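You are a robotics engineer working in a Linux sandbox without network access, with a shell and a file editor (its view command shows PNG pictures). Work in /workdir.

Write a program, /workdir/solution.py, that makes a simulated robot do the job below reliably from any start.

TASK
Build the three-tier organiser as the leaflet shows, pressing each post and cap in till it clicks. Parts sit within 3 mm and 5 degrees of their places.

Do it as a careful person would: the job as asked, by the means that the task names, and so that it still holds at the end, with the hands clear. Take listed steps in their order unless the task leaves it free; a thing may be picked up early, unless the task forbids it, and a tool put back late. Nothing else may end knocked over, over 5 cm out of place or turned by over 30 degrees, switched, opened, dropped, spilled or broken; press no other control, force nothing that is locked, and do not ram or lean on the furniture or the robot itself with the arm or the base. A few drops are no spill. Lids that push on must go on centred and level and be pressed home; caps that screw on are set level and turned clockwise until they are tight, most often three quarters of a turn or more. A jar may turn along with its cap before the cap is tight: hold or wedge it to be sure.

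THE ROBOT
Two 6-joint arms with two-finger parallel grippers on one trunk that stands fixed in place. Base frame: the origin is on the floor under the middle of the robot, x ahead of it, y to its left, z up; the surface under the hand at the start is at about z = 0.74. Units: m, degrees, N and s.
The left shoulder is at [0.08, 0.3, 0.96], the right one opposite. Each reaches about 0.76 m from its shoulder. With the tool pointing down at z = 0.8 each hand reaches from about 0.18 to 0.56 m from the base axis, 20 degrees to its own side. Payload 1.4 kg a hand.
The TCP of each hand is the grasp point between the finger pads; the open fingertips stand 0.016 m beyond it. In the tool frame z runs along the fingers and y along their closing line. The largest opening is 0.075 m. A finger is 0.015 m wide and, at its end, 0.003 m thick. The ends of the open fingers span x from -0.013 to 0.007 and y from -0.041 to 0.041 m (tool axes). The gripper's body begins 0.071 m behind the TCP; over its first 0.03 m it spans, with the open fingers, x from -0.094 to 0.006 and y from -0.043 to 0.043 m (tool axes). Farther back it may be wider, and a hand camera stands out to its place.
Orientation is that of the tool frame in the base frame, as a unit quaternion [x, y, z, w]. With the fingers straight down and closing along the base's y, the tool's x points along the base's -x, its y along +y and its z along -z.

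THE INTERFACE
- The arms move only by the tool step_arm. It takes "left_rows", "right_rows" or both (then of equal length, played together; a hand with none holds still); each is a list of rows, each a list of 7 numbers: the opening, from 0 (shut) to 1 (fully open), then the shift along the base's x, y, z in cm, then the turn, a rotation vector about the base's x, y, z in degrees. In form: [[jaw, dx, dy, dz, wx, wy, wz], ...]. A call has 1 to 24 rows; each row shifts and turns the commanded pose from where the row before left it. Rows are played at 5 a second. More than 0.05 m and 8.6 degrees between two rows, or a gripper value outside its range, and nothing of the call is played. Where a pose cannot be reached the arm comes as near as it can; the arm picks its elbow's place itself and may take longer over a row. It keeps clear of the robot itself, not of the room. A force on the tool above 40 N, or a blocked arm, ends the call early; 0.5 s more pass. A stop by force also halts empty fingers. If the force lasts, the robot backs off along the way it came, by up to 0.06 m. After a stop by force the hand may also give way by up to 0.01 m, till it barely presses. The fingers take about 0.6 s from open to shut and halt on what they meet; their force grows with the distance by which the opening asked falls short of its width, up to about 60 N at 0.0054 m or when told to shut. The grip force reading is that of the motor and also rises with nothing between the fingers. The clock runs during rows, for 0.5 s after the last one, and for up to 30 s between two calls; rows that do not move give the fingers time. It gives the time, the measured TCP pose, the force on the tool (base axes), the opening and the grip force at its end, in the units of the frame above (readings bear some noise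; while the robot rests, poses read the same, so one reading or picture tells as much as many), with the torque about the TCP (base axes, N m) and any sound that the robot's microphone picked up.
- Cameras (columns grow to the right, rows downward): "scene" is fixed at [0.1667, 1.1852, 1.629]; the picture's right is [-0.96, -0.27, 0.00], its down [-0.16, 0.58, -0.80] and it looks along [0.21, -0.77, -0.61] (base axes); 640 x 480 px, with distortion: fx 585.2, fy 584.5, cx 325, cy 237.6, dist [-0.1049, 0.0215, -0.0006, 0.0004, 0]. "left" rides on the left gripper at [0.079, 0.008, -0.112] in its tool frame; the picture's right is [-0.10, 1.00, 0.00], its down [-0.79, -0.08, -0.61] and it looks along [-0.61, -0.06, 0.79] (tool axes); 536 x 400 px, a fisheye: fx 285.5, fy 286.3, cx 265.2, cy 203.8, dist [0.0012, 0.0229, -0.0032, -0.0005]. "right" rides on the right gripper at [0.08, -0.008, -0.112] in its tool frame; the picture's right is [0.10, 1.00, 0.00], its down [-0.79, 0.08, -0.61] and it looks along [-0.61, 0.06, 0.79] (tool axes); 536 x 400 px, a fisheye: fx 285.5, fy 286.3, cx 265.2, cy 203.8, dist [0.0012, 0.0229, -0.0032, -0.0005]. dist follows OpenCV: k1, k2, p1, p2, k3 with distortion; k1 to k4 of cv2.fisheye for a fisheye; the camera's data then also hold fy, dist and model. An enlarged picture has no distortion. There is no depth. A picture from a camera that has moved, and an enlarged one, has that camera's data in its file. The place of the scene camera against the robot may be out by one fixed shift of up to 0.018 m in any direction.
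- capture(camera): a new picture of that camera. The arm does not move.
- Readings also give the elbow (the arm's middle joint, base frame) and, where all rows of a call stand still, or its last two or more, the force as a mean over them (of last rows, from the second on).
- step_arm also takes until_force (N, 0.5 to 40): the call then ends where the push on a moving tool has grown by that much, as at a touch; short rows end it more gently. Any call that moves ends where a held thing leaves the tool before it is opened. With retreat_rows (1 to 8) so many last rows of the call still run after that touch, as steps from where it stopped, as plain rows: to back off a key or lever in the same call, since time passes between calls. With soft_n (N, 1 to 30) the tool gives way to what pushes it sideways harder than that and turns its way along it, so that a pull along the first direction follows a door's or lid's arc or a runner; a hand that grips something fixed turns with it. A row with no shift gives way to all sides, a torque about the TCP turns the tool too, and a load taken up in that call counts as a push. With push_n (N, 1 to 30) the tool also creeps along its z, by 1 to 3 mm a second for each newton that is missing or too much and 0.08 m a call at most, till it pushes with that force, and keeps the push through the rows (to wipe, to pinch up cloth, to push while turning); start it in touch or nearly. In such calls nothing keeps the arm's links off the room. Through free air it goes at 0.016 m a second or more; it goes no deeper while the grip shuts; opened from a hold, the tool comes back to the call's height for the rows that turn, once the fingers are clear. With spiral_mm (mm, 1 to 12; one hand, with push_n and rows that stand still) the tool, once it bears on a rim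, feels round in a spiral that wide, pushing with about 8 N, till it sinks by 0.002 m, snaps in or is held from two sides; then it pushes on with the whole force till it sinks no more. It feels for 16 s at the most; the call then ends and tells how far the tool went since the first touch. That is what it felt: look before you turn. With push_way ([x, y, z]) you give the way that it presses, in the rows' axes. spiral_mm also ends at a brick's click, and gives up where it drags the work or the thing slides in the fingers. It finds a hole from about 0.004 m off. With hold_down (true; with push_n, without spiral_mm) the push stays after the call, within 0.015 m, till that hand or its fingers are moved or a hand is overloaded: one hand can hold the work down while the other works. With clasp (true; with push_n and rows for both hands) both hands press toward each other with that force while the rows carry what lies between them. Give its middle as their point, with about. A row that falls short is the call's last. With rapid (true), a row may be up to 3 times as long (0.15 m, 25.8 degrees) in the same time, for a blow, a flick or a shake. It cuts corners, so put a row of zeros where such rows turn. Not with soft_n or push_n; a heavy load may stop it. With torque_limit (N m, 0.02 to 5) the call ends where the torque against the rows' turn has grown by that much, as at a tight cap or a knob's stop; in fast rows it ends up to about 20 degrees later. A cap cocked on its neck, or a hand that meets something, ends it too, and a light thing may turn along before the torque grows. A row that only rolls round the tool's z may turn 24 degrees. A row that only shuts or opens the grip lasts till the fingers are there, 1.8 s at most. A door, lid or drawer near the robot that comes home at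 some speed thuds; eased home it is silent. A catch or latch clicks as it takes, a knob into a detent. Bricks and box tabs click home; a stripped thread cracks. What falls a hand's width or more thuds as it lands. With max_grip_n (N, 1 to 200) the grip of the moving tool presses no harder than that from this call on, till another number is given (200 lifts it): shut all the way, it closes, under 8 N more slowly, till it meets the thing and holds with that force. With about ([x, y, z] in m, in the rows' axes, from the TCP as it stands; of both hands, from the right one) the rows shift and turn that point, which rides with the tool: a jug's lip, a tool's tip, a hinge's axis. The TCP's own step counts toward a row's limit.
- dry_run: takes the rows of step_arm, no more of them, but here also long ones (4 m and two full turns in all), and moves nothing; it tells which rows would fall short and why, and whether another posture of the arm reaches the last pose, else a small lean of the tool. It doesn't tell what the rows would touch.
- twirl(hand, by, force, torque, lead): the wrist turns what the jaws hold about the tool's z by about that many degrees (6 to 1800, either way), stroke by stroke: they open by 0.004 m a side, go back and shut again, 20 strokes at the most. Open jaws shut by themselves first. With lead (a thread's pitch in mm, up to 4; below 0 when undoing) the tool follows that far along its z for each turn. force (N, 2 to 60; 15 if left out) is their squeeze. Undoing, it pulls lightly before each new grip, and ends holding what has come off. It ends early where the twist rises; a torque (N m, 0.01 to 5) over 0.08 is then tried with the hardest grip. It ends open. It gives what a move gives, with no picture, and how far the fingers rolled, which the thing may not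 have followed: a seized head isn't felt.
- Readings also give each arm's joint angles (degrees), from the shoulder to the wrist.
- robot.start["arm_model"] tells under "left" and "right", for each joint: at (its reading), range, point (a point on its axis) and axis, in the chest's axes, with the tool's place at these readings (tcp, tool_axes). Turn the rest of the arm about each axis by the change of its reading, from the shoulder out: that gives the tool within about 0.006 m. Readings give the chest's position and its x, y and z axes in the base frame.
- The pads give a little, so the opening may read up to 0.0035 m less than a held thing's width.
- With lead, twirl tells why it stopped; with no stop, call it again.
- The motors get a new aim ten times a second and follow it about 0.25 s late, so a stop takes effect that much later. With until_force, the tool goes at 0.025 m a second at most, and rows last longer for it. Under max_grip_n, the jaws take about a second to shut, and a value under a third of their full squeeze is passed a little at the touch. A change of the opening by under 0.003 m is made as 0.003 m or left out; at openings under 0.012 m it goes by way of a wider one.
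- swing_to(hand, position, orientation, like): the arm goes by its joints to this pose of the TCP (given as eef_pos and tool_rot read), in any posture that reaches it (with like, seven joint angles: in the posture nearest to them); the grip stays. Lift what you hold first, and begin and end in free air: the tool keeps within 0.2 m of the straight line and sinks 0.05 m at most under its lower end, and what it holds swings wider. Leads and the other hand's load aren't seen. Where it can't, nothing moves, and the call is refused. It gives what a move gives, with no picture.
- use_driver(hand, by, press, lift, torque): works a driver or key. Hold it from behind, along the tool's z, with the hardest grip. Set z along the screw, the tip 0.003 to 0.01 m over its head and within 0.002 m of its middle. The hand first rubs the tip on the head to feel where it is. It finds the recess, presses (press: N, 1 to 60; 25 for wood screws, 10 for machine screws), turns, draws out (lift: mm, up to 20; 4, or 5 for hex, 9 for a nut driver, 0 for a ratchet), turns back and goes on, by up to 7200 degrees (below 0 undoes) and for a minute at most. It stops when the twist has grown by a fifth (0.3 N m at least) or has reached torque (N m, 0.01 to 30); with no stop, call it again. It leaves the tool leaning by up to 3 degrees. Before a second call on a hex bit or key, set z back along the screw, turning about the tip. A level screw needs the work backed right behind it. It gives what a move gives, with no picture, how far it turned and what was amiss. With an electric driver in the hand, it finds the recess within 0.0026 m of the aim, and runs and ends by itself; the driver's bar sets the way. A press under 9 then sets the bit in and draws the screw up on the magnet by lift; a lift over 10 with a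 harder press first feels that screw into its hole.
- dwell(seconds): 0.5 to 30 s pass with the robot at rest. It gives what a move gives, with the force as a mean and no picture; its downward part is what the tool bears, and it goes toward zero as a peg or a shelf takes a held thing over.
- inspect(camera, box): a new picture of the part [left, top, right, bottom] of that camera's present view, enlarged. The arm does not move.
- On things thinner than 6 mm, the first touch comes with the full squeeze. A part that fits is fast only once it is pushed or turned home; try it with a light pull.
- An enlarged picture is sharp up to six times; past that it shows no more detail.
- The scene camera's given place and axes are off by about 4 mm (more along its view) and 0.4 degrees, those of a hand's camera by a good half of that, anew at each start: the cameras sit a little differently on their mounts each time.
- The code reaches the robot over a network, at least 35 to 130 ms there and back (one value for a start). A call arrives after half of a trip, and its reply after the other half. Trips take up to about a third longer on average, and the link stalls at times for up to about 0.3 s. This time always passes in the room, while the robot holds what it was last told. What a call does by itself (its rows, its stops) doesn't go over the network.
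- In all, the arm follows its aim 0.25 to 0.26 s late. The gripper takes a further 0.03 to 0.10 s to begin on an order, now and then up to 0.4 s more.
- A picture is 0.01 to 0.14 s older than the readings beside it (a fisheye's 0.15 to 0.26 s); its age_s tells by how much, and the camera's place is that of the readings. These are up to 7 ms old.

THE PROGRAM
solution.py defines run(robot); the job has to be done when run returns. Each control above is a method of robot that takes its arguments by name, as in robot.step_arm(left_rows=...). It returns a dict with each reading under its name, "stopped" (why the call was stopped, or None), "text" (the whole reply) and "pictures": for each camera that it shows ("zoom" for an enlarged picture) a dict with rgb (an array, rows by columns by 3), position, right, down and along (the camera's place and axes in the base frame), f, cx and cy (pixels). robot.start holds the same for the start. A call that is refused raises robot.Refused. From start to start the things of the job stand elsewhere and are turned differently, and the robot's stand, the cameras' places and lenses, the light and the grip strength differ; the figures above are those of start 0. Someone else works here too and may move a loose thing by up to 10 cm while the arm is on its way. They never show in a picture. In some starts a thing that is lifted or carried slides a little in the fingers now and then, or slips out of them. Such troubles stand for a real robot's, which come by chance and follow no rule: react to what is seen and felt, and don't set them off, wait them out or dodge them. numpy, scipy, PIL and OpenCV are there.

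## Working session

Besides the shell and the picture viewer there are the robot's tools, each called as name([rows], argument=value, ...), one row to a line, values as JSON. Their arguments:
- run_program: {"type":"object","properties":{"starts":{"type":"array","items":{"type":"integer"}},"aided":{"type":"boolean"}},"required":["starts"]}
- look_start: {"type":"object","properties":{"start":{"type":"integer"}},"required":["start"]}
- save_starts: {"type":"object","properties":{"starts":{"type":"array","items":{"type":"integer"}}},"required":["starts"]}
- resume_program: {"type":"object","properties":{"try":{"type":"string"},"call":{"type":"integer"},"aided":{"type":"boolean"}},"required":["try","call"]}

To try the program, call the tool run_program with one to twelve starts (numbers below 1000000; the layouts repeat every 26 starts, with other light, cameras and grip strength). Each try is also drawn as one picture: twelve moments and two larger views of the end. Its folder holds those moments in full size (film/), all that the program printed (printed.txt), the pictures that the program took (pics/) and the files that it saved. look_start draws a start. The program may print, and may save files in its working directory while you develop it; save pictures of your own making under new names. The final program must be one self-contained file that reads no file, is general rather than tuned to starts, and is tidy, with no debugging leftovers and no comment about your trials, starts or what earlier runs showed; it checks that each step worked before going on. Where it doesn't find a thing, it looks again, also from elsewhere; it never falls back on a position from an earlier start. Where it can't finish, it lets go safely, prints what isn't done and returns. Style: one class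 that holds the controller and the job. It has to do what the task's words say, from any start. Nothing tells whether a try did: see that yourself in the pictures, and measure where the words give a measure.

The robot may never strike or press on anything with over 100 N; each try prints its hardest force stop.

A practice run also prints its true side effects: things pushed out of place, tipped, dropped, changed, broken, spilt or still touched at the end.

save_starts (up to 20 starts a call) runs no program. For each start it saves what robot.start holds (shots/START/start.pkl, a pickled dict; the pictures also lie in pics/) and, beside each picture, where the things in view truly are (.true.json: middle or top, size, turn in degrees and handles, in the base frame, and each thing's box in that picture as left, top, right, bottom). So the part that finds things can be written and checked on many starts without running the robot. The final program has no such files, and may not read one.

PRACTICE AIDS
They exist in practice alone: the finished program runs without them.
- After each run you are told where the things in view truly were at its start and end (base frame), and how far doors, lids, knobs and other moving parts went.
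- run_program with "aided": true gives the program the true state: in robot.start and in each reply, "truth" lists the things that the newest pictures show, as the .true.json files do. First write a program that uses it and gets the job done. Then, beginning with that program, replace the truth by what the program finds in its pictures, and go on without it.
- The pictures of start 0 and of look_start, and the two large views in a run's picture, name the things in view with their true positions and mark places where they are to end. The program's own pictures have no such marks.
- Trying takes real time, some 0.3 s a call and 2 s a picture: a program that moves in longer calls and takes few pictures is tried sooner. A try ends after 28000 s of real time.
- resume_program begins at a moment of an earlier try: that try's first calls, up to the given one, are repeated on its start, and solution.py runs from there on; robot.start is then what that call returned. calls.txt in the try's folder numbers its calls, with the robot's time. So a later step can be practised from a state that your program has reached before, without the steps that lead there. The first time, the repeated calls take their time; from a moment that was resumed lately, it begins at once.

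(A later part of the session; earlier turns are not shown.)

```bash
cd /workdir && sed -n 1,490p solution.py
```

```text
"""Builds the three-tier organiser: cream tray, long posts, green tray, short posts, blue tray, caps."""
import contextlib
import copy
import itertools
import math
from functools import lru_cache

import cv2
import numpy as np
from scipy.spatial import cKDTree
from scipy.spatial.transform import Rotation

X, Y, Z = np.eye(3)
HANDS = ("left", "right")
SIDE = {"left": 1.0, "right": -1.0}
OTHER = {"left": "right", "right": "left"}
TABLE = 0.74


# ---------------------------------------------------------------- rigid motions

def unit(v):
    v = np.asarray(v, float)
    return v / (np.linalg.norm(v, axis=-1, keepdims=True) + 1e-12)


def turn(vector):
    """Rotation matrix of a rotation vector in radians."""
    return cv2.Rodrigues(np.asarray(vector, float).reshape(3, 1))[0]


def turn_of(matrix):
    """Rotation vector of a rotation matrix."""
    return Rotation.from_matrix(matrix[:3, :3]).as_rotvec()


def spin(axis, degrees):
    return turn(np.asarray(axis, float) * math.radians(degrees))


def frame(rotation=None, position=(0.0, 0.0, 0.0)):
    out = np.eye(4)
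    if rotation is not None:
        out[:3, :3] = rotation
    out[:3, 3] = position
    return out


def spins(axis, radians):
    """Rotation matrices (n, 3, 3) about one unit axis."""
    cross = np.cross(np.eye(3), axis)
    radians = np.asarray(radians, float)[:, None, None]
    return np.eye(3) + np.sin(radians) * cross + (1 - np.cos(radians)) * (cross @ cross)


def frames(rotations, positions):
    out = np.tile(np.eye(4), (len(rotations), 1, 1))
    out[:, :3, :3], out[:, :3, 3] = rotations, positions
    return out


def inverse(pose):
    return frame(pose[:3, :3].T, -pose[:3, :3].T @ pose[:3, 3])


def apply(pose, points):
    return np.asarray(points, float) @ pose[:3, :3].T + pose[:3, 3]


def shifted(pose, shift):
    return frame(pose[:3, :3], pose[:3, 3] + shift)


def angle_between(a, b):
    return math.degrees(math.acos(float(np.clip(unit(a) @ unit(b), -1.0, 1.0))))


def aligning(a, b):
    """The smallest rotation that takes direction a to direction b."""
    a, b = unit(a), unit(b)
    axis = np.cross(a, b)
    if np.linalg.norm(axis) < 1e-9:
        axis = np.cross(a, X if abs(a[0]) < 0.9 else Y)
    return spin(unit(axis), angle_between(a, b))


def apart(a, b):
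    """Distance and angle (degrees) between two poses."""
    return (float(np.linalg.norm(a[:3, 3] - b[:3, 3])),
            math.degrees(np.linalg.norm(turn_of(a[:3, :3] @ b[:3, :3].T))))


def blend(a, b, share):
    return frame(turn(share * turn_of(b[:3, :3] @ a[:3, :3].T)) @ a[:3, :3],
                 a[:3, 3] + share * (b[:3, 3] - a[:3, 3]))


def nudged(pose, change):
    """The pose shifted and turned along its own axes by a six-vector."""
    return pose @ frame(turn(change[3:]), change[:3])


def change_between(pose, other):
    step = inverse(pose) @ other
    return np.r_[step[:3, 3], turn_of(step)]


def yaw_of(pose):
    return math.degrees(math.atan2(pose[1, 0], pose[0, 0]))


def wrap(degrees, period=360.0):
    return (degrees + period / 2) % period - period / 2


# ---------------------------------------------------------------- arm kinematics
# Joint vectors have six angles in degrees, without the model's idle third joint.

UPPER_ARM, FOREARM, FOREARM_BEND = 0.264, math.hypot(0.245, 0.06), math.atan2(0.06, 0.245)
WRIST_LINK = 0.074
WRIST_IN_TOOL = np.array([-0.044, 0.0, -0.1663])
LOW = np.array([-148.0, -88.0, 24.0, -88.0, 10.0, -118.0])
HIGH = np.array([173.0, 118.0, 155.0, 88.0, 170.0, 118.0])
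STIFFNESS = np.array([80.0, 80.0, 80.0, 10.0, 10.0, 10.0])
DEAD_BAND = np.array([0.25, 0.85, 0.38, 0.38, 0.36, 0.34])
JOINT_LEVERS = np.radians([0.45, 0.4, 0.35, 0.25, 0.2, 0.12])


def arm_base(hand):
    return np.array([0.06, 0.3 * SIDE[hand], 0.96])


def arm_chain(hand, q):
    """Tool poses (n, 4, 4), and the places and axes of the six joints (n, 6, 3), for joint vectors."""
    q = np.radians(np.asarray(q, float).reshape(-1, 6))
    s = SIDE[hand]
    rot, place = np.eye(3), arm_base(hand)
    places, axes = [], []
    for axis, angle, link in ((-s * Z, q[:, 0], (0.02, 0, 0)), (Y, q[:, 1], (0, 0, UPPER_ARM)),
                              (Y, q[:, 2] - math.pi / 2, (0.245, 0, 0.06)),
                              (Y, q[:, 3] - math.pi / 2, (0, 0, -WRIST_LINK)),
                              (s * X, q[:, 4] - math.pi / 2, (0, 0, 0)),
                              (s * Z, q[:, 5], WRIST_IN_TOOL * [1, -1, 1])):
        rot = rot @ spins(axis, angle)
        places.append(np.broadcast_to(place, (len(q), 3)))
        axes.append(rot @ axis)
        place = place + rot @ link
    return frames(rot * [-1, 1, -1], place), np.stack(places, 1), np.stack(axes, 1)


def arm_solve(hand, poses):
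    """Elbow-up joint vectors (n, 6) for tool poses; beyond its reach the arm comes out stretched."""
    poses = np.asarray(poses).reshape(-1, 4, 4)
    s = SIDE[hand]
    rot = poses[:, :3, :3]
    w = poses[:, :3, 3] + rot @ WRIST_IN_TOOL - arm_base(hand)
    heading = np.arctan2(w[:, 1], w[:, 0])
    out = np.stack([np.cos(heading), np.sin(heading), 0 * heading], 1)
    z = rot[:, :, 2]
    roll = np.arcsin(np.clip((z * np.cross(Z, out)).sum(1), -1, 1))
    lean = np.arctan2((z * out).sum(1), -z[:, 2])
    axis = out * np.cos(lean)[:, None] + Z * np.sin(lean)[:, None]
    twist = np.arctan2(-(rot[:, :, 1] * axis).sum(1), -(rot[:, :, 0] * axis).sum(1))
    r = np.hypot(w[:, 0], w[:, 1]) - 0.02 - WRIST_LINK * np.sin(lean)
    h = w[:, 2] + WRIST_LINK * np.cos(lean)
    bend = np.arccos(np.clip((r * r + h * h - UPPER_ARM ** 2 - FOREARM ** 2) / (2 * UPPER_ARM * FOREARM), -1, 1))
    q2 = np.arctan2(r, h) - np.arctan2(FOREARM * np.sin(bend), UPPER_ARM + FOREARM * np.cos(bend))
    q3 = bend + FOREARM_BEND
    return np.degrees(np.stack([-s * heading, q2, q3, math.pi - lean - q2 - q3, math.pi / 2 + s * roll,
                                s * twist], 1))


def joint_room(q):
    """Degrees from the nearest joint limit; an almost stretched elbow counts as a limit."""
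    return np.minimum(q - LOW, HIGH - q).min(-1)


def arm_slope(hand, q, point=(0.0, 0.0, 0.0)):
    """Where a point of the tool is, and how it shifts and turns for a degree of each joint (6, 6)."""
    poses, places, axes = arm_chain(hand, q)
    place = apply(poses[0], point)
    return place, np.radians(np.vstack([np.cross(axes[0], place - places[0]).T, axes[0].T]))


def wind_up(hand, q, force, point=(0.0, 0.0, 0.0)):
    """Degrees by which the commands must lead the joints for a point of the tool to exert a force."""
    poses, places, axes = arm_chain(hand, q)
    lever = (poses[:, :3, :3] @ point + poses[:, :3, 3])[:, None] - places
    angles = np.degrees(np.cross(axes, lever) @ force / STIFFNESS)
    return angles + DEAD_BAND * np.tanh(angles / DEAD_BAND / 2)


# ---------------------------------------------------------------- shapes of the parts

PEG, PEG_RADIUS, BODY_RADIUS, KNOB_RADIUS = 0.014, 0.006, 0.0095, 0.0115
TOP_PEG, COLLAR = 0.012, 0.004
POST_LENGTH = {"long": 0.106, "short": 0.081}
CAP_PEG, CAP_LENGTH = 0.012, 0.027
TRAY_HEIGHT, WALL_HEIGHT, WALL, FLOOR, FOOT = 0.030, 0.0256, 0.003, 0.0026, 0.008
WALLS = (0.088, 0.055)
SOCKETS = np.array([[1, 1, 0], [-1, 1, 0], [-1, -1, 0], [1, -1, 0]]) * [*WALLS, 0]
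BORE, MOUTH, MOUTH_DEPTH, PERFORATION, GRID = 0.0062, 0.008, 0.002, 0.0028, 0.018
HOLDER_SIZE, HOLDER_HOLE, HOLDER_PITCH = np.array([0.28, 0.056, 0.021]), 0.0069, 0.048
HOLDER_HOLES = np.array([[HOLDER_PITCH * (i - 2.5), 0.0, HOLDER_SIZE[2]] for i in range(6)])


class Shape:
    """A rigid thing made of upright cylinders and boxes, with the edges that a camera sees on it.

    A crease is a sample of an edge between two faces: point, tangent, the two faces' normals, weight.
    A flank is a cone's side, whose outline depends on the viewpoint: x, y, z0, r0, z1, r1.
    """

    def __init__(self):
        self.cylinders, self.boxes = np.zeros((0, 5)), np.zeros((0, 6))
        self.creases, self.flanks = np.zeros((0, 13)), np.zeros((0, 6))

    def add_creases(self, points, tangents, first, second, weight):
        columns = [np.broadcast_to(v, points.shape) for v in (points, tangents, first, second)]
        self.creases = np.vstack([self.creases, np.column_stack(columns + [np.full(len(points), weight)])])

    def add_ring(self, centre, radius, first, second, count, weight=1.0):
        """A circular edge; its faces' normals are given as (outward, upward)."""
        a = (np.arange(count) + 0.5) * 2 * math.pi / count
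        out = np.column_stack([np.cos(a), np.sin(a), 0 * a])
        self.add_creases(centre + radius * out, np.cross(Z, out), first[0] * out + first[1] * Z,
                         second[0] * out + second[1] * Z, weight)

    def add_line(self, a, b, first, second, weight=1.0):
        a, b = np.asarray(a, float), np.asarray(b, float)
        share = np.linspace(0.03, 0.97, max(3, int(np.linalg.norm(b - a) / 0.004)))[:, None]
        self.add_creases(a + share * (b - a), unit(b - a), first, second, weight)

    def add_turned(self, profile, centre=(0.0, 0.0, 0.0), count=32):
        """A solid of revolution; the profile lists (z, radius) from below, from the axis to the axis."""
        centre = np.asarray(centre, float)
        normals = [unit([b[0] - a[0], a[1] - b[1]]) for a, b in zip(profile, profile[1:])]
        for (z, r), before, after in zip(profile[1:], normals, normals[1:]):
            convex = before[0] * after[1] - before[1] * after[0] > 0
            self.add_ring(centre + z * Z, r, before, after, count if r > 0.007 else count * 2 // 3,
                          1.0 if convex else 0.3)
        for (z0, r0), (z1, r1) in zip(profile, profile[1:]):
            if z1 > z0:
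                z0, z1 = z0 + centre[2], z1 + centre[2]
                self.flanks = np.vstack([self.flanks, [*centre[:2], z0, r0, z1, r1]])
                self.cylinders = np.vstack([self.cylinders, [*centre[:2], z0, z1, min(r0, r1)]])

    def add_box(self, low, high):
        self.boxes = np.vstack([self.boxes, np.r_[low, high]])

    def joined(self, other, shift):
        out = Shape()
        x, y, z = shift
        out.cylinders = np.vstack([self.cylinders, other.cylinders + [x, y, z, z, 0]])
        out.boxes = np.vstack([self.boxes, other.boxes + [x, y, z, x, y, z]])
        out.flanks = np.vstack([self.flanks, other.flanks + [x, y, z, 0, z, 0]])
        out.creases = np.vstack([self.creases, other.creases + np.r_[x, y, z, np.zeros(10)]])
        return out

    def bounds(self):
        x, y, z0, z1, r = self.cylinders.T
        corners = np.vstack([self.boxes.reshape(-1, 3), np.column_stack([x - r, y - r, z0]),
                             np.column_stack([x + r, y + r, z1])])
        return corners.min(0), corners.max(0)

    def hides(self, eye, points, grow=-0.0003):
        """Which lines of sight from the eye to the points pass through the solid."""
        ray = points - eye
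        ray = np.where(np.abs(ray) < 1e-9, 1e-9, ray)[:, None, :]
        hidden = np.zeros(len(points), bool)
        if len(self.boxes):
            a, b = (self.boxes[:, :3] - grow - eye) / ray, (self.boxes[:, 3:] + grow - eye) / ray
            enter, leave = np.minimum(a, b).max(2), np.maximum(a, b).min(2)
            hidden |= (np.maximum(enter, 0) < np.minimum(leave, 1)).any(1)
        if len(self.cylinders):
            c = self.cylinders
            off = eye[:2] - c[:, :2]
            square, mixed = (ray[..., :2] ** 2).sum(2), (ray[..., :2] * off).sum(2)
            root = np.sqrt(np.maximum(mixed ** 2 - square * ((off ** 2).sum(1) - (c[:, 4] + grow) ** 2), 0))
            a, b = (c[:, 2] - grow - eye[2]) / ray[..., 2], (c[:, 3] + grow - eye[2]) / ray[..., 2]
            enter = np.maximum((-mixed - root) / square, np.minimum(a, b))
            leave = np.minimum((-mixed + root) / square, np.maximum(a, b))
            hidden |= (np.maximum(enter, 0) < np.minimum(leave, 1)).any(1)
        return hidden

    def edges(self, eye):
        """Visible edge samples: points, tangents, outward directions (zero on inner edges), weights."""
        c = self.creases
        sight = unit(eye - c[:, :3])
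        first, second = (c[:, 6:9] * sight).sum(1), (c[:, 9:12] * sight).sum(1)
        outline = first * second < 0
        outward = (c[:, 6:9] + c[:, 9:12]) * outline[:, None]
        seen = np.maximum(first, second) > 0.05
        rows = [np.column_stack([c[:, :6], outward, c[:, 12] * np.where(outline, 1.0, 0.4)])[seen]]
        for x, y, z0, r0, z1, r1 in self.flanks:
            off = eye - [x, y, z0]
            cosine = (r0 + off[2] * (r1 - r0) / (z1 - z0)) / (math.hypot(off[0], off[1]) + 1e-9)
            if abs(cosine) < 0.98:
                count = max(1, int((z1 - z0) / 0.0015))
                share = ((np.arange(count) + 0.5) / count)[:, None]
                for sign in (-1, 1):
                    angle = math.atan2(off[1], off[0]) + sign * math.acos(cosine)
                    out = np.array([math.cos(angle), math.sin(angle), 0])
                    a, b = [x, y, z0] + r0 * out, [x, y, z1] + r1 * out
                    rows.append(np.column_stack([a + share * (b - a),
                                                 np.tile(np.r_[unit(b - a), out, 1.0], (count, 1))]))
        rows = np.vstack(rows)
        rows = rows[~self.hides(eye, rows[:, :3])]
        return rows[:, :3], rows[:, 3:6], rows[:, 6:9], rows[:, 9]

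    def gap(self, points):
        """Signed distance of points from the solid."""
        p = points[:, None, :]
        best = np.full(len(points), 1.0)
        if len(self.boxes):
            d = np.maximum(self.boxes[:, :3] - p, p - self.boxes[:, 3:])
            best = np.minimum(best, (np.linalg.norm(np.maximum(d, 0), axis=2) + np.minimum(d.max(2), 0)).min(1))
        if len(self.cylinders):
            c = self.cylinders
            radial = np.hypot(p[..., 0] - c[:, 0], p[..., 1] - c[:, 1]) - c[:, 4]
            axial = np.maximum(c[:, 2] - p[..., 2], p[..., 2] - c[:, 3])
            d = np.hypot(np.maximum(radial, 0), np.maximum(axial, 0)) + np.minimum(np.maximum(radial, axial), 0)
            best = np.minimum(best, d.min(1))
        return best


def post_shape(length):
    """A post, with its origin at the tip of its lower peg."""
    seat = length - TOP_PEG
    shape = Shape()
    shape.add_turned([(0, 0), (0, 0.0045), (0.002, PEG_RADIUS), (PEG, PEG_RADIUS), (PEG, BODY_RADIUS),
                      (seat - COLLAR, BODY_RADIUS), (seat - COLLAR, 0.0108), (seat, 0.0108), (seat, PEG_RADIUS),
                      (length - 0.003, PEG_RADIUS), (length, 0.0038), (length, 0)])
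    return shape


def cap_shape():
    """A cap, with its origin at the tip of its peg."""
    shape = Shape()
    shape.add_turned([(0, 0), (0, 0.0045), (0.002, PEG_RADIUS), (CAP_PEG, PEG_RADIUS), (CAP_PEG, KNOB_RADIUS),
                      (0.022, KNOB_RADIUS), (CAP_LENGTH, 0.0085), (CAP_LENGTH, 0)])
    return shape


def tray_shape(feet):
    """A tray, with its origin in the middle of its underside."""
    shape = Shape()
    for socket in SOCKETS:
        shape.add_turned([(0, 0), (0, KNOB_RADIUS), (TRAY_HEIGHT, KNOB_RADIUS), (TRAY_HEIGHT, 0)], socket)
        shape.cylinders[-1, 3] -= MOUTH_DEPTH
        shape.add_ring(socket + TRAY_HEIGHT * Z, MOUTH, (0, 1), (-0.7, 0.7), 24, 0.5)
        shape.add_ring(socket + (TRAY_HEIGHT - MOUTH_DEPTH) * Z, BORE, (-0.7, 0.7), (-1, 0), 24, 1.5)
        if feet:
            shape.cylinders = np.vstack([shape.cylinders, [*socket[:2], -FOOT, 0, 0.0105]])
    shape.add_box([-WALLS[0], -WALLS[1], 0], [WALLS[0], WALLS[1], FLOOR])
    for out, along, reach, half in ((X, Y, WALLS[0], WALLS[1]), (Y, X, WALLS[1], WALLS[0])):
        for out in (out, -out):
            a, b = out * reach - along * (half - 0.012), out * reach + along * (half - 0.012)
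            corners = np.array([a - out * WALL / 2, b + out * WALL / 2 + WALL_HEIGHT * Z])
            shape.add_box(corners.min(0), corners.max(0))
            for face, z, normal in ((out, WALL_HEIGHT, Z), (-out, WALL_HEIGHT, Z), (out, 0, -Z)):
                shift = face * WALL / 2 + z * Z
                shape.add_line(a + shift, b + shift, face, normal, 0.6)
    for i in range(-4, 5):
        for j in range(-2, 3):
            if abs(i) + abs(j) < 6:
                shape.add_ring(np.array([GRID * i, GRID * j, FLOOR]), PERFORATION, (0, 1), (-1, 0), 10)
    return shape


def holder_shape():
    """A post holder, with its origin in the middle of its underside."""
    shape = Shape()
    half = HOLDER_SIZE / 2
    shape.add_box([-half[0], -half[1], 0], [half[0], half[1], HOLDER_SIZE[2]])
    for out, along in ((X, Y), (-X, Y), (Y, X), (-Y, X)):
        for z, normal, weight in ((HOLDER_SIZE[2], Z, 0.6), (0, -Z, 0.2)):
            middle = out * half + z * Z
            shape.add_line(middle - along * half, middle + along * half, out, normal, weight)
    for hole in HOLDER_HOLES:
        shape.add_ring(hole, HOLDER_HOLE, (0, 1), (-1, 0), 24, 1.5)
    return shape


def chest_shape():
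    """The robot's chest and shoulders, in the base frame."""
    shape = Shape()
    shape.add_box([-0.15, -0.47, 0.6], [0.17, 0.47, 0.88])
    for hand in HANDS:
        shape.add_turned([(-0.1, 0), (-0.1, 0.07), (0.15, 0.07), (0.15, 0)], arm_base(hand))
    return shape


CHEST = chest_shape()
SHAPES = {"cream": tray_shape(True), "green": tray_shape(False), "blue": tray_shape(False),
          "long": post_shape(POST_LENGTH["long"]), "short": post_shape(POST_LENGTH["short"]),
          "cap": cap_shape(), "holder": holder_shape()}


# ---------------------------------------------------------------- shape of the gripper, in the tool frame

FULL_OPENING, FINGERTIP = 0.075, 0.016
GRIPPER_OUTLINE = ((0.007, FINGERTIP), (-0.005, FINGERTIP), (-0.097, -0.058), (0.098, -0.11))
BULGES = np.array([[0.087, 0, -0.12, 0.024], [-0.044, 0, -0.168, 0.045], [-0.06, 0, -0.08, 0.045], [0, 0, 0, 0.02]])


def finger_section(z):
    """A finger's far x, and how far its inner and outer face stand out from the opening, at tool z."""
    return (np.interp(z, [-0.058, -0.048, -0.033, FINGERTIP], [-0.097, -0.070, -0.048, -0.005]),
            np.interp(z, [-0.07, FINGERTIP], [0.003, 0.0]),
            np.interp(z, [-0.06, -0.012, FINGERTIP], [0.027, 0.0085, 0.003]))


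@lru_cache(16)
def gripper_shape(opening):
    shape = Shape()
    shape.add_box([-0.094, -0.045, -0.092], [0.007, 0.045, -0.068])
    shape.add_box([-0.073, -0.029, -0.2], [-0.015, 0.029, -0.092])
    levels = [FINGERTIP, 0.012, 0.007, 0.001, -0.006, -0.013, -0.02, -0.027, -0.034, -0.042, -0.05, -0.058, -0.076]
    for side in (-1, 1):
        for front, back in zip(levels, levels[1:]):
            far, _, outer = finger_section(back)
            ys = sorted(side * (opening / 2 + np.array([finger_section(front)[1], outer])))
            shape.add_box([far, ys[0], back], [0.007, ys[1], front])

        def corner(x, z, face):
            return x, side * (opening / 2 + finger_section(z)[face]), z

        inward, slant = -side * Y, unit([-0.75, 0, 0.66])
        for _ in range(3):
            shape.add_line(corner(0.0065, 0.0155, 1), corner(0.0065, 0.0155, 2), X, Z, 2.0)
        shape.add_line(corner(0.005, FINGERTIP, 1), corner(-0.004, FINGERTIP, 1), inward, Z, 2.0)
        shape.add_line(corner(-0.006, 0.0149, 1), corner(-0.045, -0.0296, 1), inward, slant)
        for front, back in ((0.014, -0.012), (-0.012, -0.045)):
            shape.add_line(corner(0.006, front, 2), corner(0.006, back, 2), X, -inward)
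    return shape


@lru_cache(None)
def gripper_balls(hand, opening):
    """Balls (x, y, z, radius) that fill the gripper, the wrist and the hand's camera."""
    balls = [(x, y, -0.08, 0.013) for x in np.linspace(-0.083, -0.004, 5) for y in np.linspace(-0.034, 0.034, 4)]
    balls += [(x, 0.004 * SIDE[hand], -0.122, 0.009) for x in np.linspace(-0.005, 0.07, 7)]
    balls += [(-0.044, 0, -0.108, 0.033), (-0.044, 0, -0.138, 0.033), (-0.082, 0, -0.101, 0.015),
              (-0.044, 0, -0.168, 0.038), (0.087, 0.008 * SIDE[hand], -0.12, 0.018)]
    for z in (0.0145, 0.01, 0.005, -0.001, -0.008, -0.016, -0.025, -0.035, -0.047, -0.061):
        far, inner, outer = finger_section(z)
        r = (outer - inner) / 2
        for x in np.linspace(far + r, 0.007 - r, int((0.007 - far - 2 * r) / max(0.007, 1.4 * r)) + 2):
            balls += [(x, side * (opening / 2 + inner + r), z, r) for side in (-1, 1)]
    return np.array(balls)


@lru_cache(None)
def part_balls(kind):
    """Balls (x, y, z, radius) that fill a part."""
    if kind == "cap":
        return np.array([(0, 0, 0.006, 0.006), (0, 0, 0.017, 0.012)])
    if kind in POST_LENGTH:
        length = POST_LENGTH[kind]
        return np.array([(0, 0, 0.006, 0.006), (0, 0, length - 0.006, 0.006)]
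                        + [(0, 0, z, 0.0105) for z in np.linspace(0.022, length - 0.017, 7)])
    heights = (0.003, 0.011, 0.02) if kind == "cream" else (0.011, 0.02)
    balls = [(x, y, z, KNOB_RADIUS) for x, y, _ in SOCKETS for z in heights]
    for x in np.linspace(-WALLS[0], WALLS[0], 13):
        for y in np.linspace(-WALLS[1], WALLS[1], 8):
            rim = abs(x) == WALLS[0] or abs(y) == WALLS[1]
            balls += [(x, y, z, 0.003) for z in ((0.003, WALL_HEIGHT - 0.003) if rim else (0.003,))]
    return np.array(balls)


# ---------------------------------------------------------------- pictures and fitting

class View:
    """A picture with its camera; points and rays are in the camera's frame."""

    def __init__(self, picture):
        self.rgb = np.asarray(picture["rgb"])[..., :3].astype(np.float32)
        self.height, self.width = self.rgb.shape[:2]
        axes = np.column_stack([picture["right"], picture["down"], picture["along"]])
        self.pose = frame(Rotation.from_matrix(axes).as_matrix(), picture["position"])
        self.focal = np.array([picture["f"], picture.get("fy", picture["f"])], float)
        self.centre = np.array([picture["cx"], picture["cy"]], float)
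        self.model = picture.get("model")
        self.dist = np.asarray(picture.get("dist", ()), float)
        self.tone = cv2.GaussianBlur(np.log(self.rgb + 30.0), (0, 0), 0.7)
        self.usable = np.ones((self.height, self.width), np.uint8)

    def without(self, mask):
        other = copy.copy(self)
```

```bash
cd /workdir && cat src/f_control.py
```

```text
# ---------------------------------------------------------------- the controller and the job

TIER = {kind: TRAY_HEIGHT + length - PEG - TOP_PEG for kind, length in POST_LENGTH.items()}
SEAT_HEIGHT = {"long": TRAY_HEIGHT - PEG, "green": TIER["long"], "short": TIER["long"] + TRAY_HEIGHT - PEG,
               "blue": TIER["long"] + TIER["short"], "cap": TIER["long"] + TIER["short"] + TRAY_HEIGHT - CAP_PEG}
RESOLUTION = np.array([0.03, 0.04, 0.04, 0.08, 0.08, 0.15])
PRESSES = (9.0, 13.0, 17.0, 21.0, 25.0, 29.0, 33.0)
HOVER, SITE_MARGIN, TRAY_RANGE = 0.05, 0.055, 0.63
PARKED = np.array([-45.0, 0.0, 100.0, 78.0, 90.0, -60.0])
OUTLOOKS = np.array([[0, 0, 100, 55, 90, 0], [10, 35, 50, 65, 90, -75], [25, 30, 55, 65, 90, 60],
                     [45, 10, 90, 60, 90, 10], [50, 10, 90, 80, 80, 70], [0, -5, 108, 74, 90, 20],
                     [-25, 25, 70, 60, 90, 40], [-30, 5, 100, 65, 90, -20], PARKED], float)
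ARCHES = ((0, 0), (5, 0), (10, 0), (16, 0), (16, 10), (24, 0), (28, 18), (35, 5), (0, -14), (10, -20))
SPOTS = np.array([(x, y, TABLE) for x in np.arange(0.2, 0.84, 0.03) for y in np.arange(-0.72, 0.721, 0.03)])
SLIDES = [(0 * X, 0)] + [(0.006 * way, 0) for way in (X, -X, Z, -Z)] + [(0 * X, degrees) for degrees in (-12, 12)]
AIMS = ((0, 0), (-0.001, 0), (0.002, 0), (-0.002, 0), (0, 0.002), (0, -0.002))
TIPPED = frame(None, CAP_LENGTH * Z) @ frame(spin(Y, 12), -0.0005 * X) @ frame(None, -CAP_LENGTH * Z)
RAISED = frame(spin(Y, -15))
PATIENCE = 18


class Friction:
    """The leads (degrees) at which an arm's joints begin to move: a middle that drifts with the posture,
    and half a band to either side. A small Kalman filter for each joint keeps track of both."""

    NOISE = np.array([0.09, 0.22, 0.28, 0.25, 0.16, 0.16])

    def __init__(self):
        self.state = np.column_stack([np.zeros(6), DEAD_BAND])
        self.covariance = np.array([np.diag([0.4 ** 2, (0.25 * band) ** 2]) for band in DEAD_BAND])

    def lead(self, way):
        return self.state[:, 0] + way * self.state[:, 1]

    def learn(self, way, moved, lag):
        travel = min(np.abs(moved) @ JOINT_LEVERS, 0.2)
        self.covariance += self.NOISE[:, None, None] ** 2 * np.diag([0.04 + 5 * travel, 0.005 + 0.3 * travel])
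        way = np.where((way == 0) & (np.abs(moved) > 0.12), np.sign(moved), way)
        slid = moved * way > 0.05
        surprise = lag + way * ~slid * self.NOISE / 2 - self.lead(way)
        for j in np.nonzero(slid | (surprise * way > 0))[0]:
            slope = np.array([1.0, way[j]])
            shared = self.covariance[j] @ slope
            gain = shared / (slope @ shared + self.NOISE[j] ** 2)
            self.state[j] += gain * surprise[j]
            self.covariance[j] -= np.outer(gain, shared)
        self.state[:, 1] = np.clip(self.state[:, 1], 0.4 * DEAD_BAND, 2 * DEAD_BAND)


class Trouble(Exception):
    """A step did not work; weight is how much patience that uses up."""

    weight = 1


class Lost(Trouble):
    """A whole round of looking has not found a part."""

    weight = 4


class Organiser:
    """Drives both arms and builds the organiser."""

    def __init__(self, robot):
        self.robot = robot
        self.reading = dict(robot.start)
        self.command = {hand: self.read_pose(hand) for hand in HANDS}
        self.opening = {hand: self.reading[hand + "_opening"] for hand in HANDS}
        self.friction = {hand: Friction() for hand in HANDS}
        self.play = {hand: np.zeros(6) for hand in HANDS}
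        self.lens = {hand: View(self.picture(hand)) for hand in HANDS}
        self.calibration = Calibration({hand: inverse(self.command[hand]) @ self.lens[hand].pose for hand in HANDS})
        self.sightings = {hand: 0 for hand in HANDS}
        self.things, self.held = [], {hand: None for hand in HANDS}
        self.base, self.crown, self.site, self.built = None, SHAPES["cream"], None, []
        self.white, self.bare = np.zeros(Chart.SIZE), np.zeros(Chart.SIZE)
        self.clutter = np.ones(Chart.SIZE)
        self.ground, self.last_seen, self.setbacks = [], [], []
        self.grip = {hand: None for hand in HANDS}
        self.clicks, self.clicks_owed, self.slack = 0, {}, 0.0
        self.random = np.random.default_rng(0)

    # ------------------------------------------------------------ readings

    def read_pose(self, hand):
        return frame(Rotation.from_quat(self.reading[hand + "_tool_rot"]).as_matrix(),
                     self.reading[hand + "_eef_pos"])

    def read_joints(self, hand):
        """The motors' angles, refined by the more finely given tool position."""
        q = np.delete(self.reading[hand + "_joint angles"], 2)
        place, slope = arm_slope(hand, q)
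        return q + slope[:3].T @ np.linalg.solve(slope[:3] @ slope[:3].T + 0.005 ** 2 * np.eye(3),
                                                 self.reading[hand + "_eef_pos"] - place)

    def joints(self, hand):
        """The links' angles, which trail the motors' by the gears' play."""
        return self.read_joints(hand) - self.play[hand]

    def lag(self, hand):
        """How far each joint's command is ahead of its motor."""
        return arm_solve(hand, self.command[hand])[0] - self.read_joints(hand)

    def tool(self, hand):
        return self.calibration.tools(hand, self.joints(hand))[0]

    def camera(self, hand):
        return self.calibration.camera(hand, self.joints(hand))

    # ------------------------------------------------------------ motion

    def call(self, control, **arguments):
        try:
            return getattr(self.robot, control)(**arguments)
        except self.robot.Refused as refusal:
            raise Trouble(f"{control} was refused: {refusal}") from refusal

    def move(self, hand, control, /, **arguments):
        before = self.read_joints(hand)
        self.reading.update(self.call(control, **arguments))
        self.clicks += self.reading["text"].count("snap") + self.reading["text"].count("click")
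        self.play[hand] = np.clip(self.play[hand] + self.read_joints(hand) - before, -PLAY, PLAY)
        remark(self)

    def relax(self, hand):
        """Commands the pose that the arm has, so that the command is known again."""
        self.command[hand] = self.read_pose(hand)
        with contextlib.suppress(Trouble):
            self.move(hand, "swing_to", hand=hand, position=self.reading[hand + "_eef_pos"],
                      orientation=self.reading[hand + "_tool_rot"], like=self.reading[hand + "_joint angles"])

    def send(self, hand, rows):
        """Plays rows; where the arm cannot follow them, it is left at rest."""
        for first in range(0, len(rows), 24):
            self.move(hand, "step_arm", **{hand + "_rows": rows[first:first + 24]})
            hindrance = self.reading["stopped"] or "out of reach" in self.reading["text"] and "out of reach"
            if hindrance:
                self.move(hand, "step_arm", **{hand + "_rows": [[rows[0][0], 0, 0, 0, 0, 0, 0]] * 2})
                self.relax(hand)
                if np.any(np.array(rows)[:, 1:]):
                    raise Trouble(f"the {hand} arm was held up ({hindrance})")

    def drive(self, hand, path, rest=0):
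        """Commands a list of joint vectors, one row each."""
        jaw = float(np.clip(self.opening[hand] / FULL_OPENING, 0, 1))
        rows, here = [], self.command[hand]
        for pose in arm_chain(hand, np.clip(path, LOW - [0, 0, 10, 0, 0, 0], HIGH))[0]:
            distance, angle = apart(here, pose)
            count = int(max(distance / 0.048, angle / 8.4)) + 1
            step = np.r_[(pose[:3, 3] - here[:3, 3]) * 100, np.degrees(turn_of(pose[:3, :3] @ here[:3, :3].T))]
            rows += [[jaw, *(step / count).tolist()]] * count
            here = pose
        self.command[hand] = here
        self.send(hand, rows + [[jaw, 0, 0, 0, 0, 0, 0]] * rest)

    def follow(self, hand, path, touching=False, rest=0):
        """Takes the links through joint vectors, with each command leading by the joint's friction."""
        friction, motors = self.friction[hand], self.read_joints(hand)
        here, way, commands = self.joints(hand), np.zeros(6), []
        for q in np.reshape(path, (-1, 6)):
            moving = np.abs(q - here) > RESOLUTION
            here, way = np.where(moving, q, here), np.where(moving, np.sign(q - here), way)
            commands.append(here + friction.lead(way) + np.where(way == 0, self.play[hand], way * PLAY))
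        self.drive(hand, commands, rest)
        if not touching:
            friction.learn(way, self.read_joints(hand) - motors, self.lag(hand))

    def line(self, hand, goal, step):
        """Joint vectors that take the tool straight to a goal."""
        start = self.tool(hand)
        distance, angle = apart(start, goal)
        count = int(max(distance / step, angle / 4.0)) + 1
        path = self.calibration.solve(hand, np.array([blend(start, goal, (i + 1) / count) for i in range(count)]))
        if joint_room(path).min() < -6:
            raise Trouble(f"the {hand} arm cannot follow that line")
        return path

    def glide(self, hand, goal, step=0.008, touching=False):
        self.follow(hand, self.line(hand, goal, step), touching, rest=1)

    def nudge(self, hand, goal, point, touching=False):
        """A small step that brings a point riding with the tool to its goal. Each joint that moves adds
        some error, so joints stay still where the others can do their work."""
        q = self.joints(hand)
        _, slope = arm_slope(hand, q, point)
        weighted = slope / np.array([0.0006, 0.0006, 0.0016, 0.012, 0.012, 0.02])[:, None]
        wanted = weighted @ (self.line(hand, goal, 1.0)[-1] - q)
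        scatter = (weighted ** 2).sum(0) * (0.6 * Friction.NOISE) ** 2
        options = []
        for moving in itertools.product((False, True), repeat=6):
            columns = weighted * moving
            step = np.linalg.solve(columns.T @ columns + 0.05 * np.eye(6), columns.T @ wanted)
            options.append((((columns @ step - wanted) ** 2).sum() + scatter @ moving + 1e3 * (not any(moving)), step))
        self.follow(hand, q + min(options, key=lambda option: option[0])[1], touching, rest=1)

    def creep(self, hand, goal, step, point=(0.0, 0.0, 0.0)):
        """Moves the tool up or down to a goal, correcting it after every step."""
        height = (apply(self.tool(hand), point) - apply(goal, point))[2]
        for left in np.linspace(height, 0, int(abs(height) / step) + 2)[1:]:
            self.nudge(hand, shifted(goal, left * Z), point)

    def settle(self, hand, goal, point=(0.0, 0.0, 0.0), across=0.001, along=0.002, tries=7):
        """Corrects the tool until a point that rides with it is at its goal; returns how far it is off."""
        for attempt in range(tries + 1):
            tool = self.tool(hand)
            miss = apply(tool, point) - apply(goal, point)
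            near = np.linalg.norm(miss[:2]) < across * (1 + 0.1 * attempt) and abs(miss[2]) < along
            if attempt == tries or near and apart(tool, goal)[1] < 1.5:
                return miss
            if np.linalg.norm(miss) > 0.01:
                self.glide(hand, goal)
            else:
                self.nudge(hand, goal, point)

    def lean_on(self, hand, anchor, force, point):
        """Makes a point of the tool, which rests on something at some joint angles, press with a force."""
        start, goal = arm_solve(hand, self.command[hand])[0], anchor + wind_up(hand, anchor, force, point)[0]
        count = int(np.abs(goal - start) @ JOINT_LEVERS / 0.015) + 1
        self.drive(hand, np.linspace(start, goal, count + 1)[1:], rest=1)

    def ease(self, hand, point):
        """Takes the push off the tool."""
        for force in (2.0, 0.0):
            self.lean_on(hand, self.read_joints(hand), -force * Z, point)

    def set_opening(self, hand, opening):
        self.opening[hand] = opening
        self.send(hand, [[opening / FULL_OPENING, 0, 0, 0, 0, 0, 0]] * 3)
        return self.reading[hand + "_opening"]
```

```bash
cd /workdir && cat src/g_see.py
```

```text
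    # ------------------------------------------------------------ seeing

    def picture(self, name):
        return self.reading["pictures"][name]

    def capture(self, hand):
        self.reading["pictures"] = self.call("capture", camera=hand)["pictures"]
        view = View(self.picture(hand))
        rows, columns = np.mgrid[:view.height, :view.width]
        view.usable[np.hypot(columns - view.centre[0], rows - view.centre[1]) > 1.08 * view.focal[0]] = 0
        self.lens[hand] = view
        return view

    def zoom(self, hand, points, margin=0.008):
        """An enlarged picture of points in the base frame; None if the camera cannot see there."""
        lens = self.lens[hand]
        points = apply(inverse(self.camera(hand)), np.reshape(points, (-1, 3)))
        pixels = lens.project(points)
        pad = lens.focal[0] * margin / np.linalg.norm(points, axis=1).min()
        size = np.array([lens.width, lens.height])
        low, high = np.clip(pixels.min(0) - pad, 0, size), np.clip(pixels.max(0) + pad, 0, size)
        if (high - low).min() < 8:
            return None
        grow = np.maximum(70 - (high - low), 0) / 2
        box = np.r_[np.maximum(low - grow, 0), np.minimum(high + grow, size)]
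        self.reading["pictures"] = self.call("inspect", camera=hand, box=[int(v) for v in box])["pictures"]
        return View(self.picture("zoom"))

    def in_the_way(self, hand, *apart_from):
        """Shapes that can hide something, with their poses in the hand's camera."""
        into = inverse(self.camera(hand))
        in_camera = inverse(self.calibration.camera_in_tool(hand))
        others = [(gripper_shape(self.reading[hand + "_opening"]), in_camera)]
        if self.held[hand] and self.held[hand] not in apart_from:
            others.append((self.held[hand].shape, in_camera @ self.held[hand].pose))
        return others + [(thing.shape, into @ thing.pose) for thing in self.things if thing not in apart_from]

    def find_fingers(self, hand):
        """Measures where the camera sits against the fingers."""
        opening = self.reading[hand + "_opening"]
        view = self.zoom(hand, apply(self.tool(hand), [[0.007, side * (opening / 2 + 0.02), z]
                                                       for side in (-1, 1) for z in (FINGERTIP, -0.035)]))
        shape, mount = gripper_shape(opening), self.calibration.mounts[hand]
        shape.boxes = shape.boxes[:0]
        fit = Fit(view, shape, inverse(mount), spread(0.003, 0.2), 0.008, -np.ones(3))
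        note("fingers", hand, round(fit.score, 2), (mount @ fit.pose)[:3, 3] * 1000)
        if fit.score > 0.5:
            self.calibration.finger_shift[hand] = (mount @ fit.pose)[:3, 3]
        return fit.score > 0.5

    def colours(self, hand, view):
        """Colour maps of a picture; the gripper and what it holds are marked as unusable."""
        for shape, pose in self.in_the_way(hand, *self.things):
            view.usable[silhouette(view, shape, pose, 0.003)] = 0
        chart = Chart(view, self.camera(hand), TABLE)
        points = Chart.points(TABLE)
        likely = chart.seen & (np.abs(points[..., 0] - 0.5) < 0.2) & (np.abs(points[..., 1]) < 0.6)
        likely = likely if likely.sum() > min(300, 0.3 * chart.seen.sum()) else chart.seen
        if likely.sum() < 50:
            return None
        table = np.zeros(view.usable.shape, bool)
        table[tuple(np.round(chart.pixels[likely]).astype(int).T[::-1])] = True
        red = np.log((view.rgb[..., 0] + 8) / (view.rgb[..., 1] + 8))
        warm = np.percentile(red[table], 75)
        return colour_maps(view, table & (np.abs(red - warm) < 0.05))

    def all(self, kind):
        return [thing for thing in self.things if thing.kind == kind]

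    def thing(self, kind):
        return next(iter(self.all(kind)), None)

    def top_tray(self):
        return [part.kind for part in [self.base] + self.built if part.kind in TRAYS][-1]

    def forget(self, thing):
        self.things.remove(thing)
        self.last_seen.append(thing.middle)

    def locate(self, hand, thing, seen):
        """Takes a thing's pose from what a hand's camera sees, and keeps the sighting for better calibrations."""
        thing.sighting = hand, self.joints(hand), seen
        thing.pose = self.camera(hand) @ seen
        return thing

    def add(self, thing):
        self.things.append(thing)
        half = np.array(FOOTPRINT[thing.kind]) / 2 if thing.kind not in LENGTH else np.zeros(2)
        self.ground += [(thing.middle + thing.pose[:3, :2] @ (half * [i, j]))[:2] for i in (-1, 1) for j in (-1, 1)]
        return thing

    def shown_share(self, hand, view, thing, twin=None):
        """How much of a thing's edges the picture can show."""
        pose = inverse(self.camera(hand)) @ thing.pose
        shown = view.outline(thing.shape, pose, self.in_the_way(hand, thing, twin))[4].sum()
        return shown / thing.shape.edges(inverse(pose)[:3, 3])[3].sum()

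    def sight_tray(self, hand, view, tray, reach):
        """Fits a tray that rests on the table and lets the calibration learn from it; tells whether it was found."""
        camera, q = self.camera(hand), self.joints(hand)
        start = inverse(camera) @ tray.pose
        distance = np.linalg.norm(start[:3, 3])
        if distance > TRAY_RANGE:
            return False
        tilt = 0.6 if self.sightings[hand] > 3 else 3.0
        fit = fit_tray(view, tray.kind, start, resting_prior(tray.pose, 0.015, 6, 0.004 * tilt, tilt), reach,
                       self.in_the_way(hand, tray), self.crown if tray is self.base and self.built else None)
        note("sight", tray.kind, round(fit.score, 2), round(fit.count), (self.camera(hand) @ fit.pose - tray.pose)[:3, 3] * 1000)
        found = camera @ fit.pose
        glimpse = fit.count > 40 and fit.score > 0.57 and apart(found, tray.pose)[0] < 0.007 and reach < 0.009
        if not glimpse and (fit.score < np.interp(distance, [0.35, 0.5], [0.48, 0.57]) or fit.count < 90):
            return False
        if angle_between(found[:3, 2], Z) > 3 * tilt + 1:
            return False
        if not self.calibration.observe(hand, q, tray.kind, fit):
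            self.calibration.place_tray(tray.kind, found)
            if not self.calibration.observe(hand, q, tray.kind, fit):
                if fit.score < 0.65 or fit.count < 250:
                    return False
                note("REMARK recalibrating", hand)
                self.calibration.loosen_arm(hand, 0.5)
                if not self.calibration.observe(hand, q, tray.kind, fit):
                    return False
        self.sightings[hand] += 1
        tray.pose, tray.doubtful = self.camera(hand) @ fit.pose, False
        return True

    def look_for_trays(self, hand, view, maps):
        for kind in TRAYS:
            if any(part.kind == kind for part in self.built) or any(t and t.kind == kind for t in self.held.values()):
                continue
            known = self.thing(kind)
            if known:
                known.pose = self.calibration.tray(kind)
                if self.shown_share(hand, view, known) < 0.4 or self.sight_tray(hand, view, known, 0.01):
                    continue
            top = self.top_tray() if known is self.base and self.built else kind
            chart = Chart(view, self.camera(hand), TABLE + 0.015 + SEAT_HEIGHT.get(top, 0.0) * (top != kind))
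            for _, x, y, yaw in chart.matches(chart.draw(maps[top]), kind, 0.3, 2, 0.07):
                tray = known or Thing(kind, None)
                before, tray.pose = tray.pose, tray_on_table(kind, x, y, yaw)
                if known:
                    tray.pose = tray_on_table(kind, x, y, yaw_of(before) + wrap(yaw - yaw_of(before), 180))
                else:
                    self.calibration.place_tray(kind, tray.pose)
                if self.sight_tray(hand, view, tray, 0.014):
                    if not known:
                        self.add(tray)
                    break
                tray.pose = before

    def look_for_holders(self, hand, view, maps):
        """The holes give a holder's place up to their pitch; its ends settle the rest."""
        camera = self.camera(hand)
        chart = Chart(view, camera, TABLE + 0.018)
        layer = chart.draw(np.maximum(maps["holder"], 0.6 * (1 - maps["bare"])))
        posts = cv2.morphologyEx(np.uint8(maps["cream"] > 0.5), cv2.MORPH_OPEN, np.ones((5, 5)))
        clear = view.without(cv2.dilate(posts, np.ones((3, 3))))
        patch = np.array([(x, y, 0) for x in (0.008, 0.014, 0.02) for y in (-0.018, -0.012, 0.012, 0.018)])

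        def ends(pose):
            return sum(side * (2 * layer - chart.seen)[Chart.cells(apply(pose, end * (0.14 * X - side * patch)))].mean()
                       for end in (-1, 1) for side in (-1, 1))

        for _, x, y, yaw in chart.matches(layer, "holder", 0.3, 3, 0.13):
            holder = Thing("holder", resting_pose("holder", "upright", x, y, yaw))
            known = next((t for t in self.all("holder") if np.linalg.norm(t.middle - holder.middle) < 0.16), None)
            if self.shown_share(hand, view, holder, known) < 0.5 or self.coverage(hand, view, maps["holder"], holder,
                                                                                 known)[0] < 0.15:
                continue

            def fitted(pose, reach):
                return Fit(clear, holder.shape, inverse(camera) @ pose, resting_prior(pose, 0.02, 6, 0.003), reach,
                           TINTS["holder"], self.in_the_way(hand, known))

            fit = max((fitted(holder.pose @ frame(None, slide * X), 0.012) for slide in (0, -0.016, 0.016)),
                      key=lambda f: f.score)
            pose = max((camera @ fit.pose @ frame(None, i * HOLDER_PITCH * X) for i in range(-2, 3)), key=ends)
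            fit = fitted(pose, 0.005)
            holder.pose = camera @ fit.pose
            bare, share = self.coverage(hand, view, maps["bare"], holder, known)
            if fit.score > 0.45 and fit.count > 45 and ends(pose) > 1.0 and bare < 0.15 and share > 0.5:
                self.locate(hand, known or self.add(holder), fit.pose)

    def coverage(self, hand, view, layer, thing, twin=None):
        """Mean of a colour map over what the picture shows of a thing, and the share that it shows."""
        into = inverse(self.camera(hand))
        mask = silhouette(view, thing.shape, into @ thing.pose)
        middle = view.project(apply(into, thing.middle))
        if len(rows) < 12 or not view.shows(middle, 8)[0]:
            return 0.0, 0.0
        pick = self.random.choice(len(rows), min(len(rows), 200), replace=False)
        rows, columns = rows[pick], columns[pick]
        points = view.rays(np.column_stack([columns, rows])) * (np.linalg.norm(apply(into, thing.middle)) - 0.012)
        shown = view.usable[rows, columns] > 0
        for shape, pose in self.in_the_way(hand, thing, twin):
            shown &= ~shape.hides(inverse(pose)[:3, 3], apply(inverse(pose), points), 0.002)
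        return (float(layer[rows[shown], columns[shown]].mean()) if shown.any() else 0.0), float(shown.mean())

    def look_for_standing_posts(self, hand, view, maps):
        camera = self.camera(hand)
        for holder in self.all("holder"):
            for hole in sorted(apply(holder.pose, HOLDER_HOLES), key=lambda p: np.linalg.norm(p - camera[:3, 3])):
                if any(t.kind in POST_LENGTH and np.linalg.norm(t.pose[:2, 3] - hole[:2]) < 0.02 for t in self.things):
                    continue
                post = Thing("long", frame(None, hole - PEG * Z))
                cream, share = self.coverage(hand, view, maps["cream"], post)
                if cream > 0.6 and share > 0.6:
                    fit = Fit(view, post.shape, inverse(camera) @ post.pose, spread([0.003, 0.003, 0.002], 1.5),
                              0.005, TINTS["cream"], self.in_the_way(hand))
                    if fit.score > 0.45:
                        self.add(self.locate(hand, post, fit.pose))

    def identify(self, hand, view, guesses):
        """The small part, among guessed ones, that fits an enlarged picture best."""
        camera, others = self.camera(hand), self.in_the_way(hand)
        maps = self.colours(hand, view)
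        best, best_score = None, 0.0
        for guess in guesses if maps else ():
            fit = fit_part(view, guess.shape, inverse(camera) @ guess.pose,
                           resting_prior(guess.pose, 0.01, 12, 0.001), 0.012, others, 1)
            self.locate(hand, guess, fit.pose)
            cream, share = self.coverage(hand, view, maps["cream"], guess)
            score = fit.score if cream > 0.4 and share > 0.6 and fit.count > 20 else 0.0
            if score > best_score:
                best, best_score = guess, score
        return best if best_score > 0.5 else None

    def look_for_loose_parts(self, hand, view, maps):
        camera = self.camera(hand)
        cream = maps["cream"].copy()
        for thing in self.things:
            if thing.kind in LENGTH or thing.kind == "cream":
                cream[silhouette(view, thing.shape, inverse(camera) @ thing.pose, 0.004)] = 0
        chart = Chart(view, camera, TABLE + 0.012)
        layer = chart.draw(cream)
        for kind in ("short", "cap"):
            for _, x, y, yaw in chart.matches(layer, kind, 0.55, 6, 0.02 if kind == "cap" else 0.028):
                cell = Chart.cells(np.array([x, y]))
                if layer[cell] < 0.3 or self.clutter[cell] < 0 or math.hypot(*(camera[:2, 3] - [x, y])) > 0.36:
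                    continue
                guesses = likenesses(kind, x, y, yaw)
                close = self.zoom(hand, apply(guesses[0].pose, [0 * Z, LENGTH[guesses[0].kind] * Z]), 0.028)
                part = close and self.identify(hand, close, guesses)
                if part and all(np.linalg.norm(t.middle - part.middle) > 0.015 for t in self.things):
                    self.add(part)
                    layer *= 1 - chart.draw(silhouette(view, part.shape, inverse(camera) @ part.pose, 0.005))

    def look(self, hand):
        """Updates the picture of the table from where the hand is."""
        view = self.capture(hand)
        maps = self.colours(hand, view)
        if not maps:
            return
        self.look_for_trays(hand, view, maps)
        if self.sightings[hand] < 2:
            return
        for thing in [t for t in self.things if t is not self.base]:
            if thing.kind in TRAYS:
                thing.pose = self.calibration.tray(thing.kind)
            elif thing.sighting:
                thing.pose = self.calibration.camera(*thing.sighting[:2]) @ thing.sighting[2]
            bare, share = self.coverage(hand, view, maps["bare"], thing)
            if bare > 0.75 and share > 0.7 and thing.kind != "holder":
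                note("gone", thing.kind, thing.middle)
                self.forget(thing)
        self.look_for_holders(hand, view, maps)
        self.look_for_standing_posts(hand, view, maps)
        self.look_for_loose_parts(hand, view, maps)
        chart = Chart(view, self.camera(hand), TABLE)
        self.white += chart.draw(maps["white"])
        self.bare += chart.draw(np.maximum(maps["bare"], maps["cream"] * (1 - maps["white"])))
        for tray in (thing for thing in self.things if thing.kind in TRAYS):
            self.white *= site_gap(tray.pose, Chart.points(TABLE).reshape(-1, 3)).reshape(Chart.SIZE) > 0.012
        blocked = np.uint8((self.white > 0.5 + 2 * self.bare) & (Chart.points(TABLE)[..., 0] > 0.58))
        blocked = cv2.morphologyEx(cv2.morphologyEx(blocked, cv2.MORPH_OPEN, np.ones((3, 3))),
                                   cv2.MORPH_CLOSE, np.ones((15, 15)))
        self.clutter = Chart.CELL * (cv2.distanceTransform(1 - blocked, cv2.DIST_L2, 3)
                                     - cv2.distanceTransform(blocked, cv2.DIST_L2, 3))

    def survey(self):
        """Looks over the whole table with each hand in turn."""
        for hand in HANDS[::-1]:
            self.park(OTHER[hand])
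            self.set_opening(hand, 0.03)
            measured = self.find_fingers(hand)
            for outlook in OUTLOOKS:
                self.travel(hand, outlook)
                measured = measured or self.find_fingers(hand)
                self.look(hand)

    def missing(self):
        """The kinds of part of which fewer are known than are still needed."""
        needed = {kind: (1 if kind in TRAYS else 4) - sum(part.kind == kind for part in self.built) for kind in NAMES}
        return [kind for kind in NAMES if sum(not thing.doubtful for thing in self.all(kind)) < needed[kind]]

    def best_outlook(self, hand, interest):
        """A posture from which the hand's camera sees much that is of interest: worth, joints, spots seen."""
        q = self.random.uniform([-50, -15, 45, 0, 55, -100], [65, 50, 125, 0, 125, 100], (300, 6))
        q[:, 3] = 180 - q[:, 1] - q[:, 2] - self.random.uniform(-35, 30, len(q))
        height = self.calibration.tools(hand, q)[:, 2, 3] - TABLE
        q = q[(joint_room(q) > 3) & (height > 0.1) & (height < 0.3)]
        options, lens = [(0.0, None, None)], self.lens[hand]
        for posture in q[self.clearance(hand, q, 0.02) > 0.035]:
            camera = self.calibration.camera(hand, posture)
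            points, eye = apply(inverse(camera), SPOTS), camera[:3, 3]
            seen = lens.shows(lens.project(points), 25) & (points[:, 2] > 0.05)
            seen &= np.linalg.norm(SPOTS[:, :2] - eye[:2], axis=1) < min(0.3, 1.1 * (eye[2] - TABLE))
            for shape, pose in [(gripper_shape(0.02), self.calibration.tools(hand, posture)[0])] + [
                    (tray.shape, tray.pose) for tray in self.all("cream") if not tray.doubtful]:
                seen[seen] = ~shape.hides(apply(inverse(pose), eye), apply(inverse(pose), SPOTS[seen]), 0.004)
            options.append((interest @ seen, posture, seen))
        return max(options, key=lambda option: option[0])

    def search(self, looks):
        """Looks from new places, first near where things were last seen, until nothing is missing."""
        interest = np.where(np.abs(SPOTS[:, 0] - 0.47) < 0.25, 0.05, 0.015)
        for place in self.last_seen:
            interest = interest + np.exp(-(np.linalg.norm((SPOTS - place)[:, :2], axis=1) / 0.12) ** 2)
        for _ in range(looks):
            if not self.missing():
                break
            (_, posture, seen), hand = max(((self.best_outlook(hand, interest), hand) for hand in HANDS),
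                                           key=lambda option: option[0][0])
            note("search", self.missing(), hand, posture)
            if posture is not None:
                interest = interest * np.where(seen, 0.25, 1.0)
                self.park(OTHER[hand])
                self.set_opening(hand, 0.02)
                self.travel(hand, posture)
                self.look(hand)
        self.last_seen = self.last_seen if self.missing() else []
```

```bash
cd /workdir && grep -nE "note\(|status\(|audit\(|checkpoint\(|remark\(|open\(|pickle|truth" solution.py; awk 'length>120' solution.py | wc -l; python3 -m pyflakes solution.py 2>&1 | head; cmp solution.py old/final_034.py && echo same
```

```text
0
python3.13: No module named pyflakes
same
```

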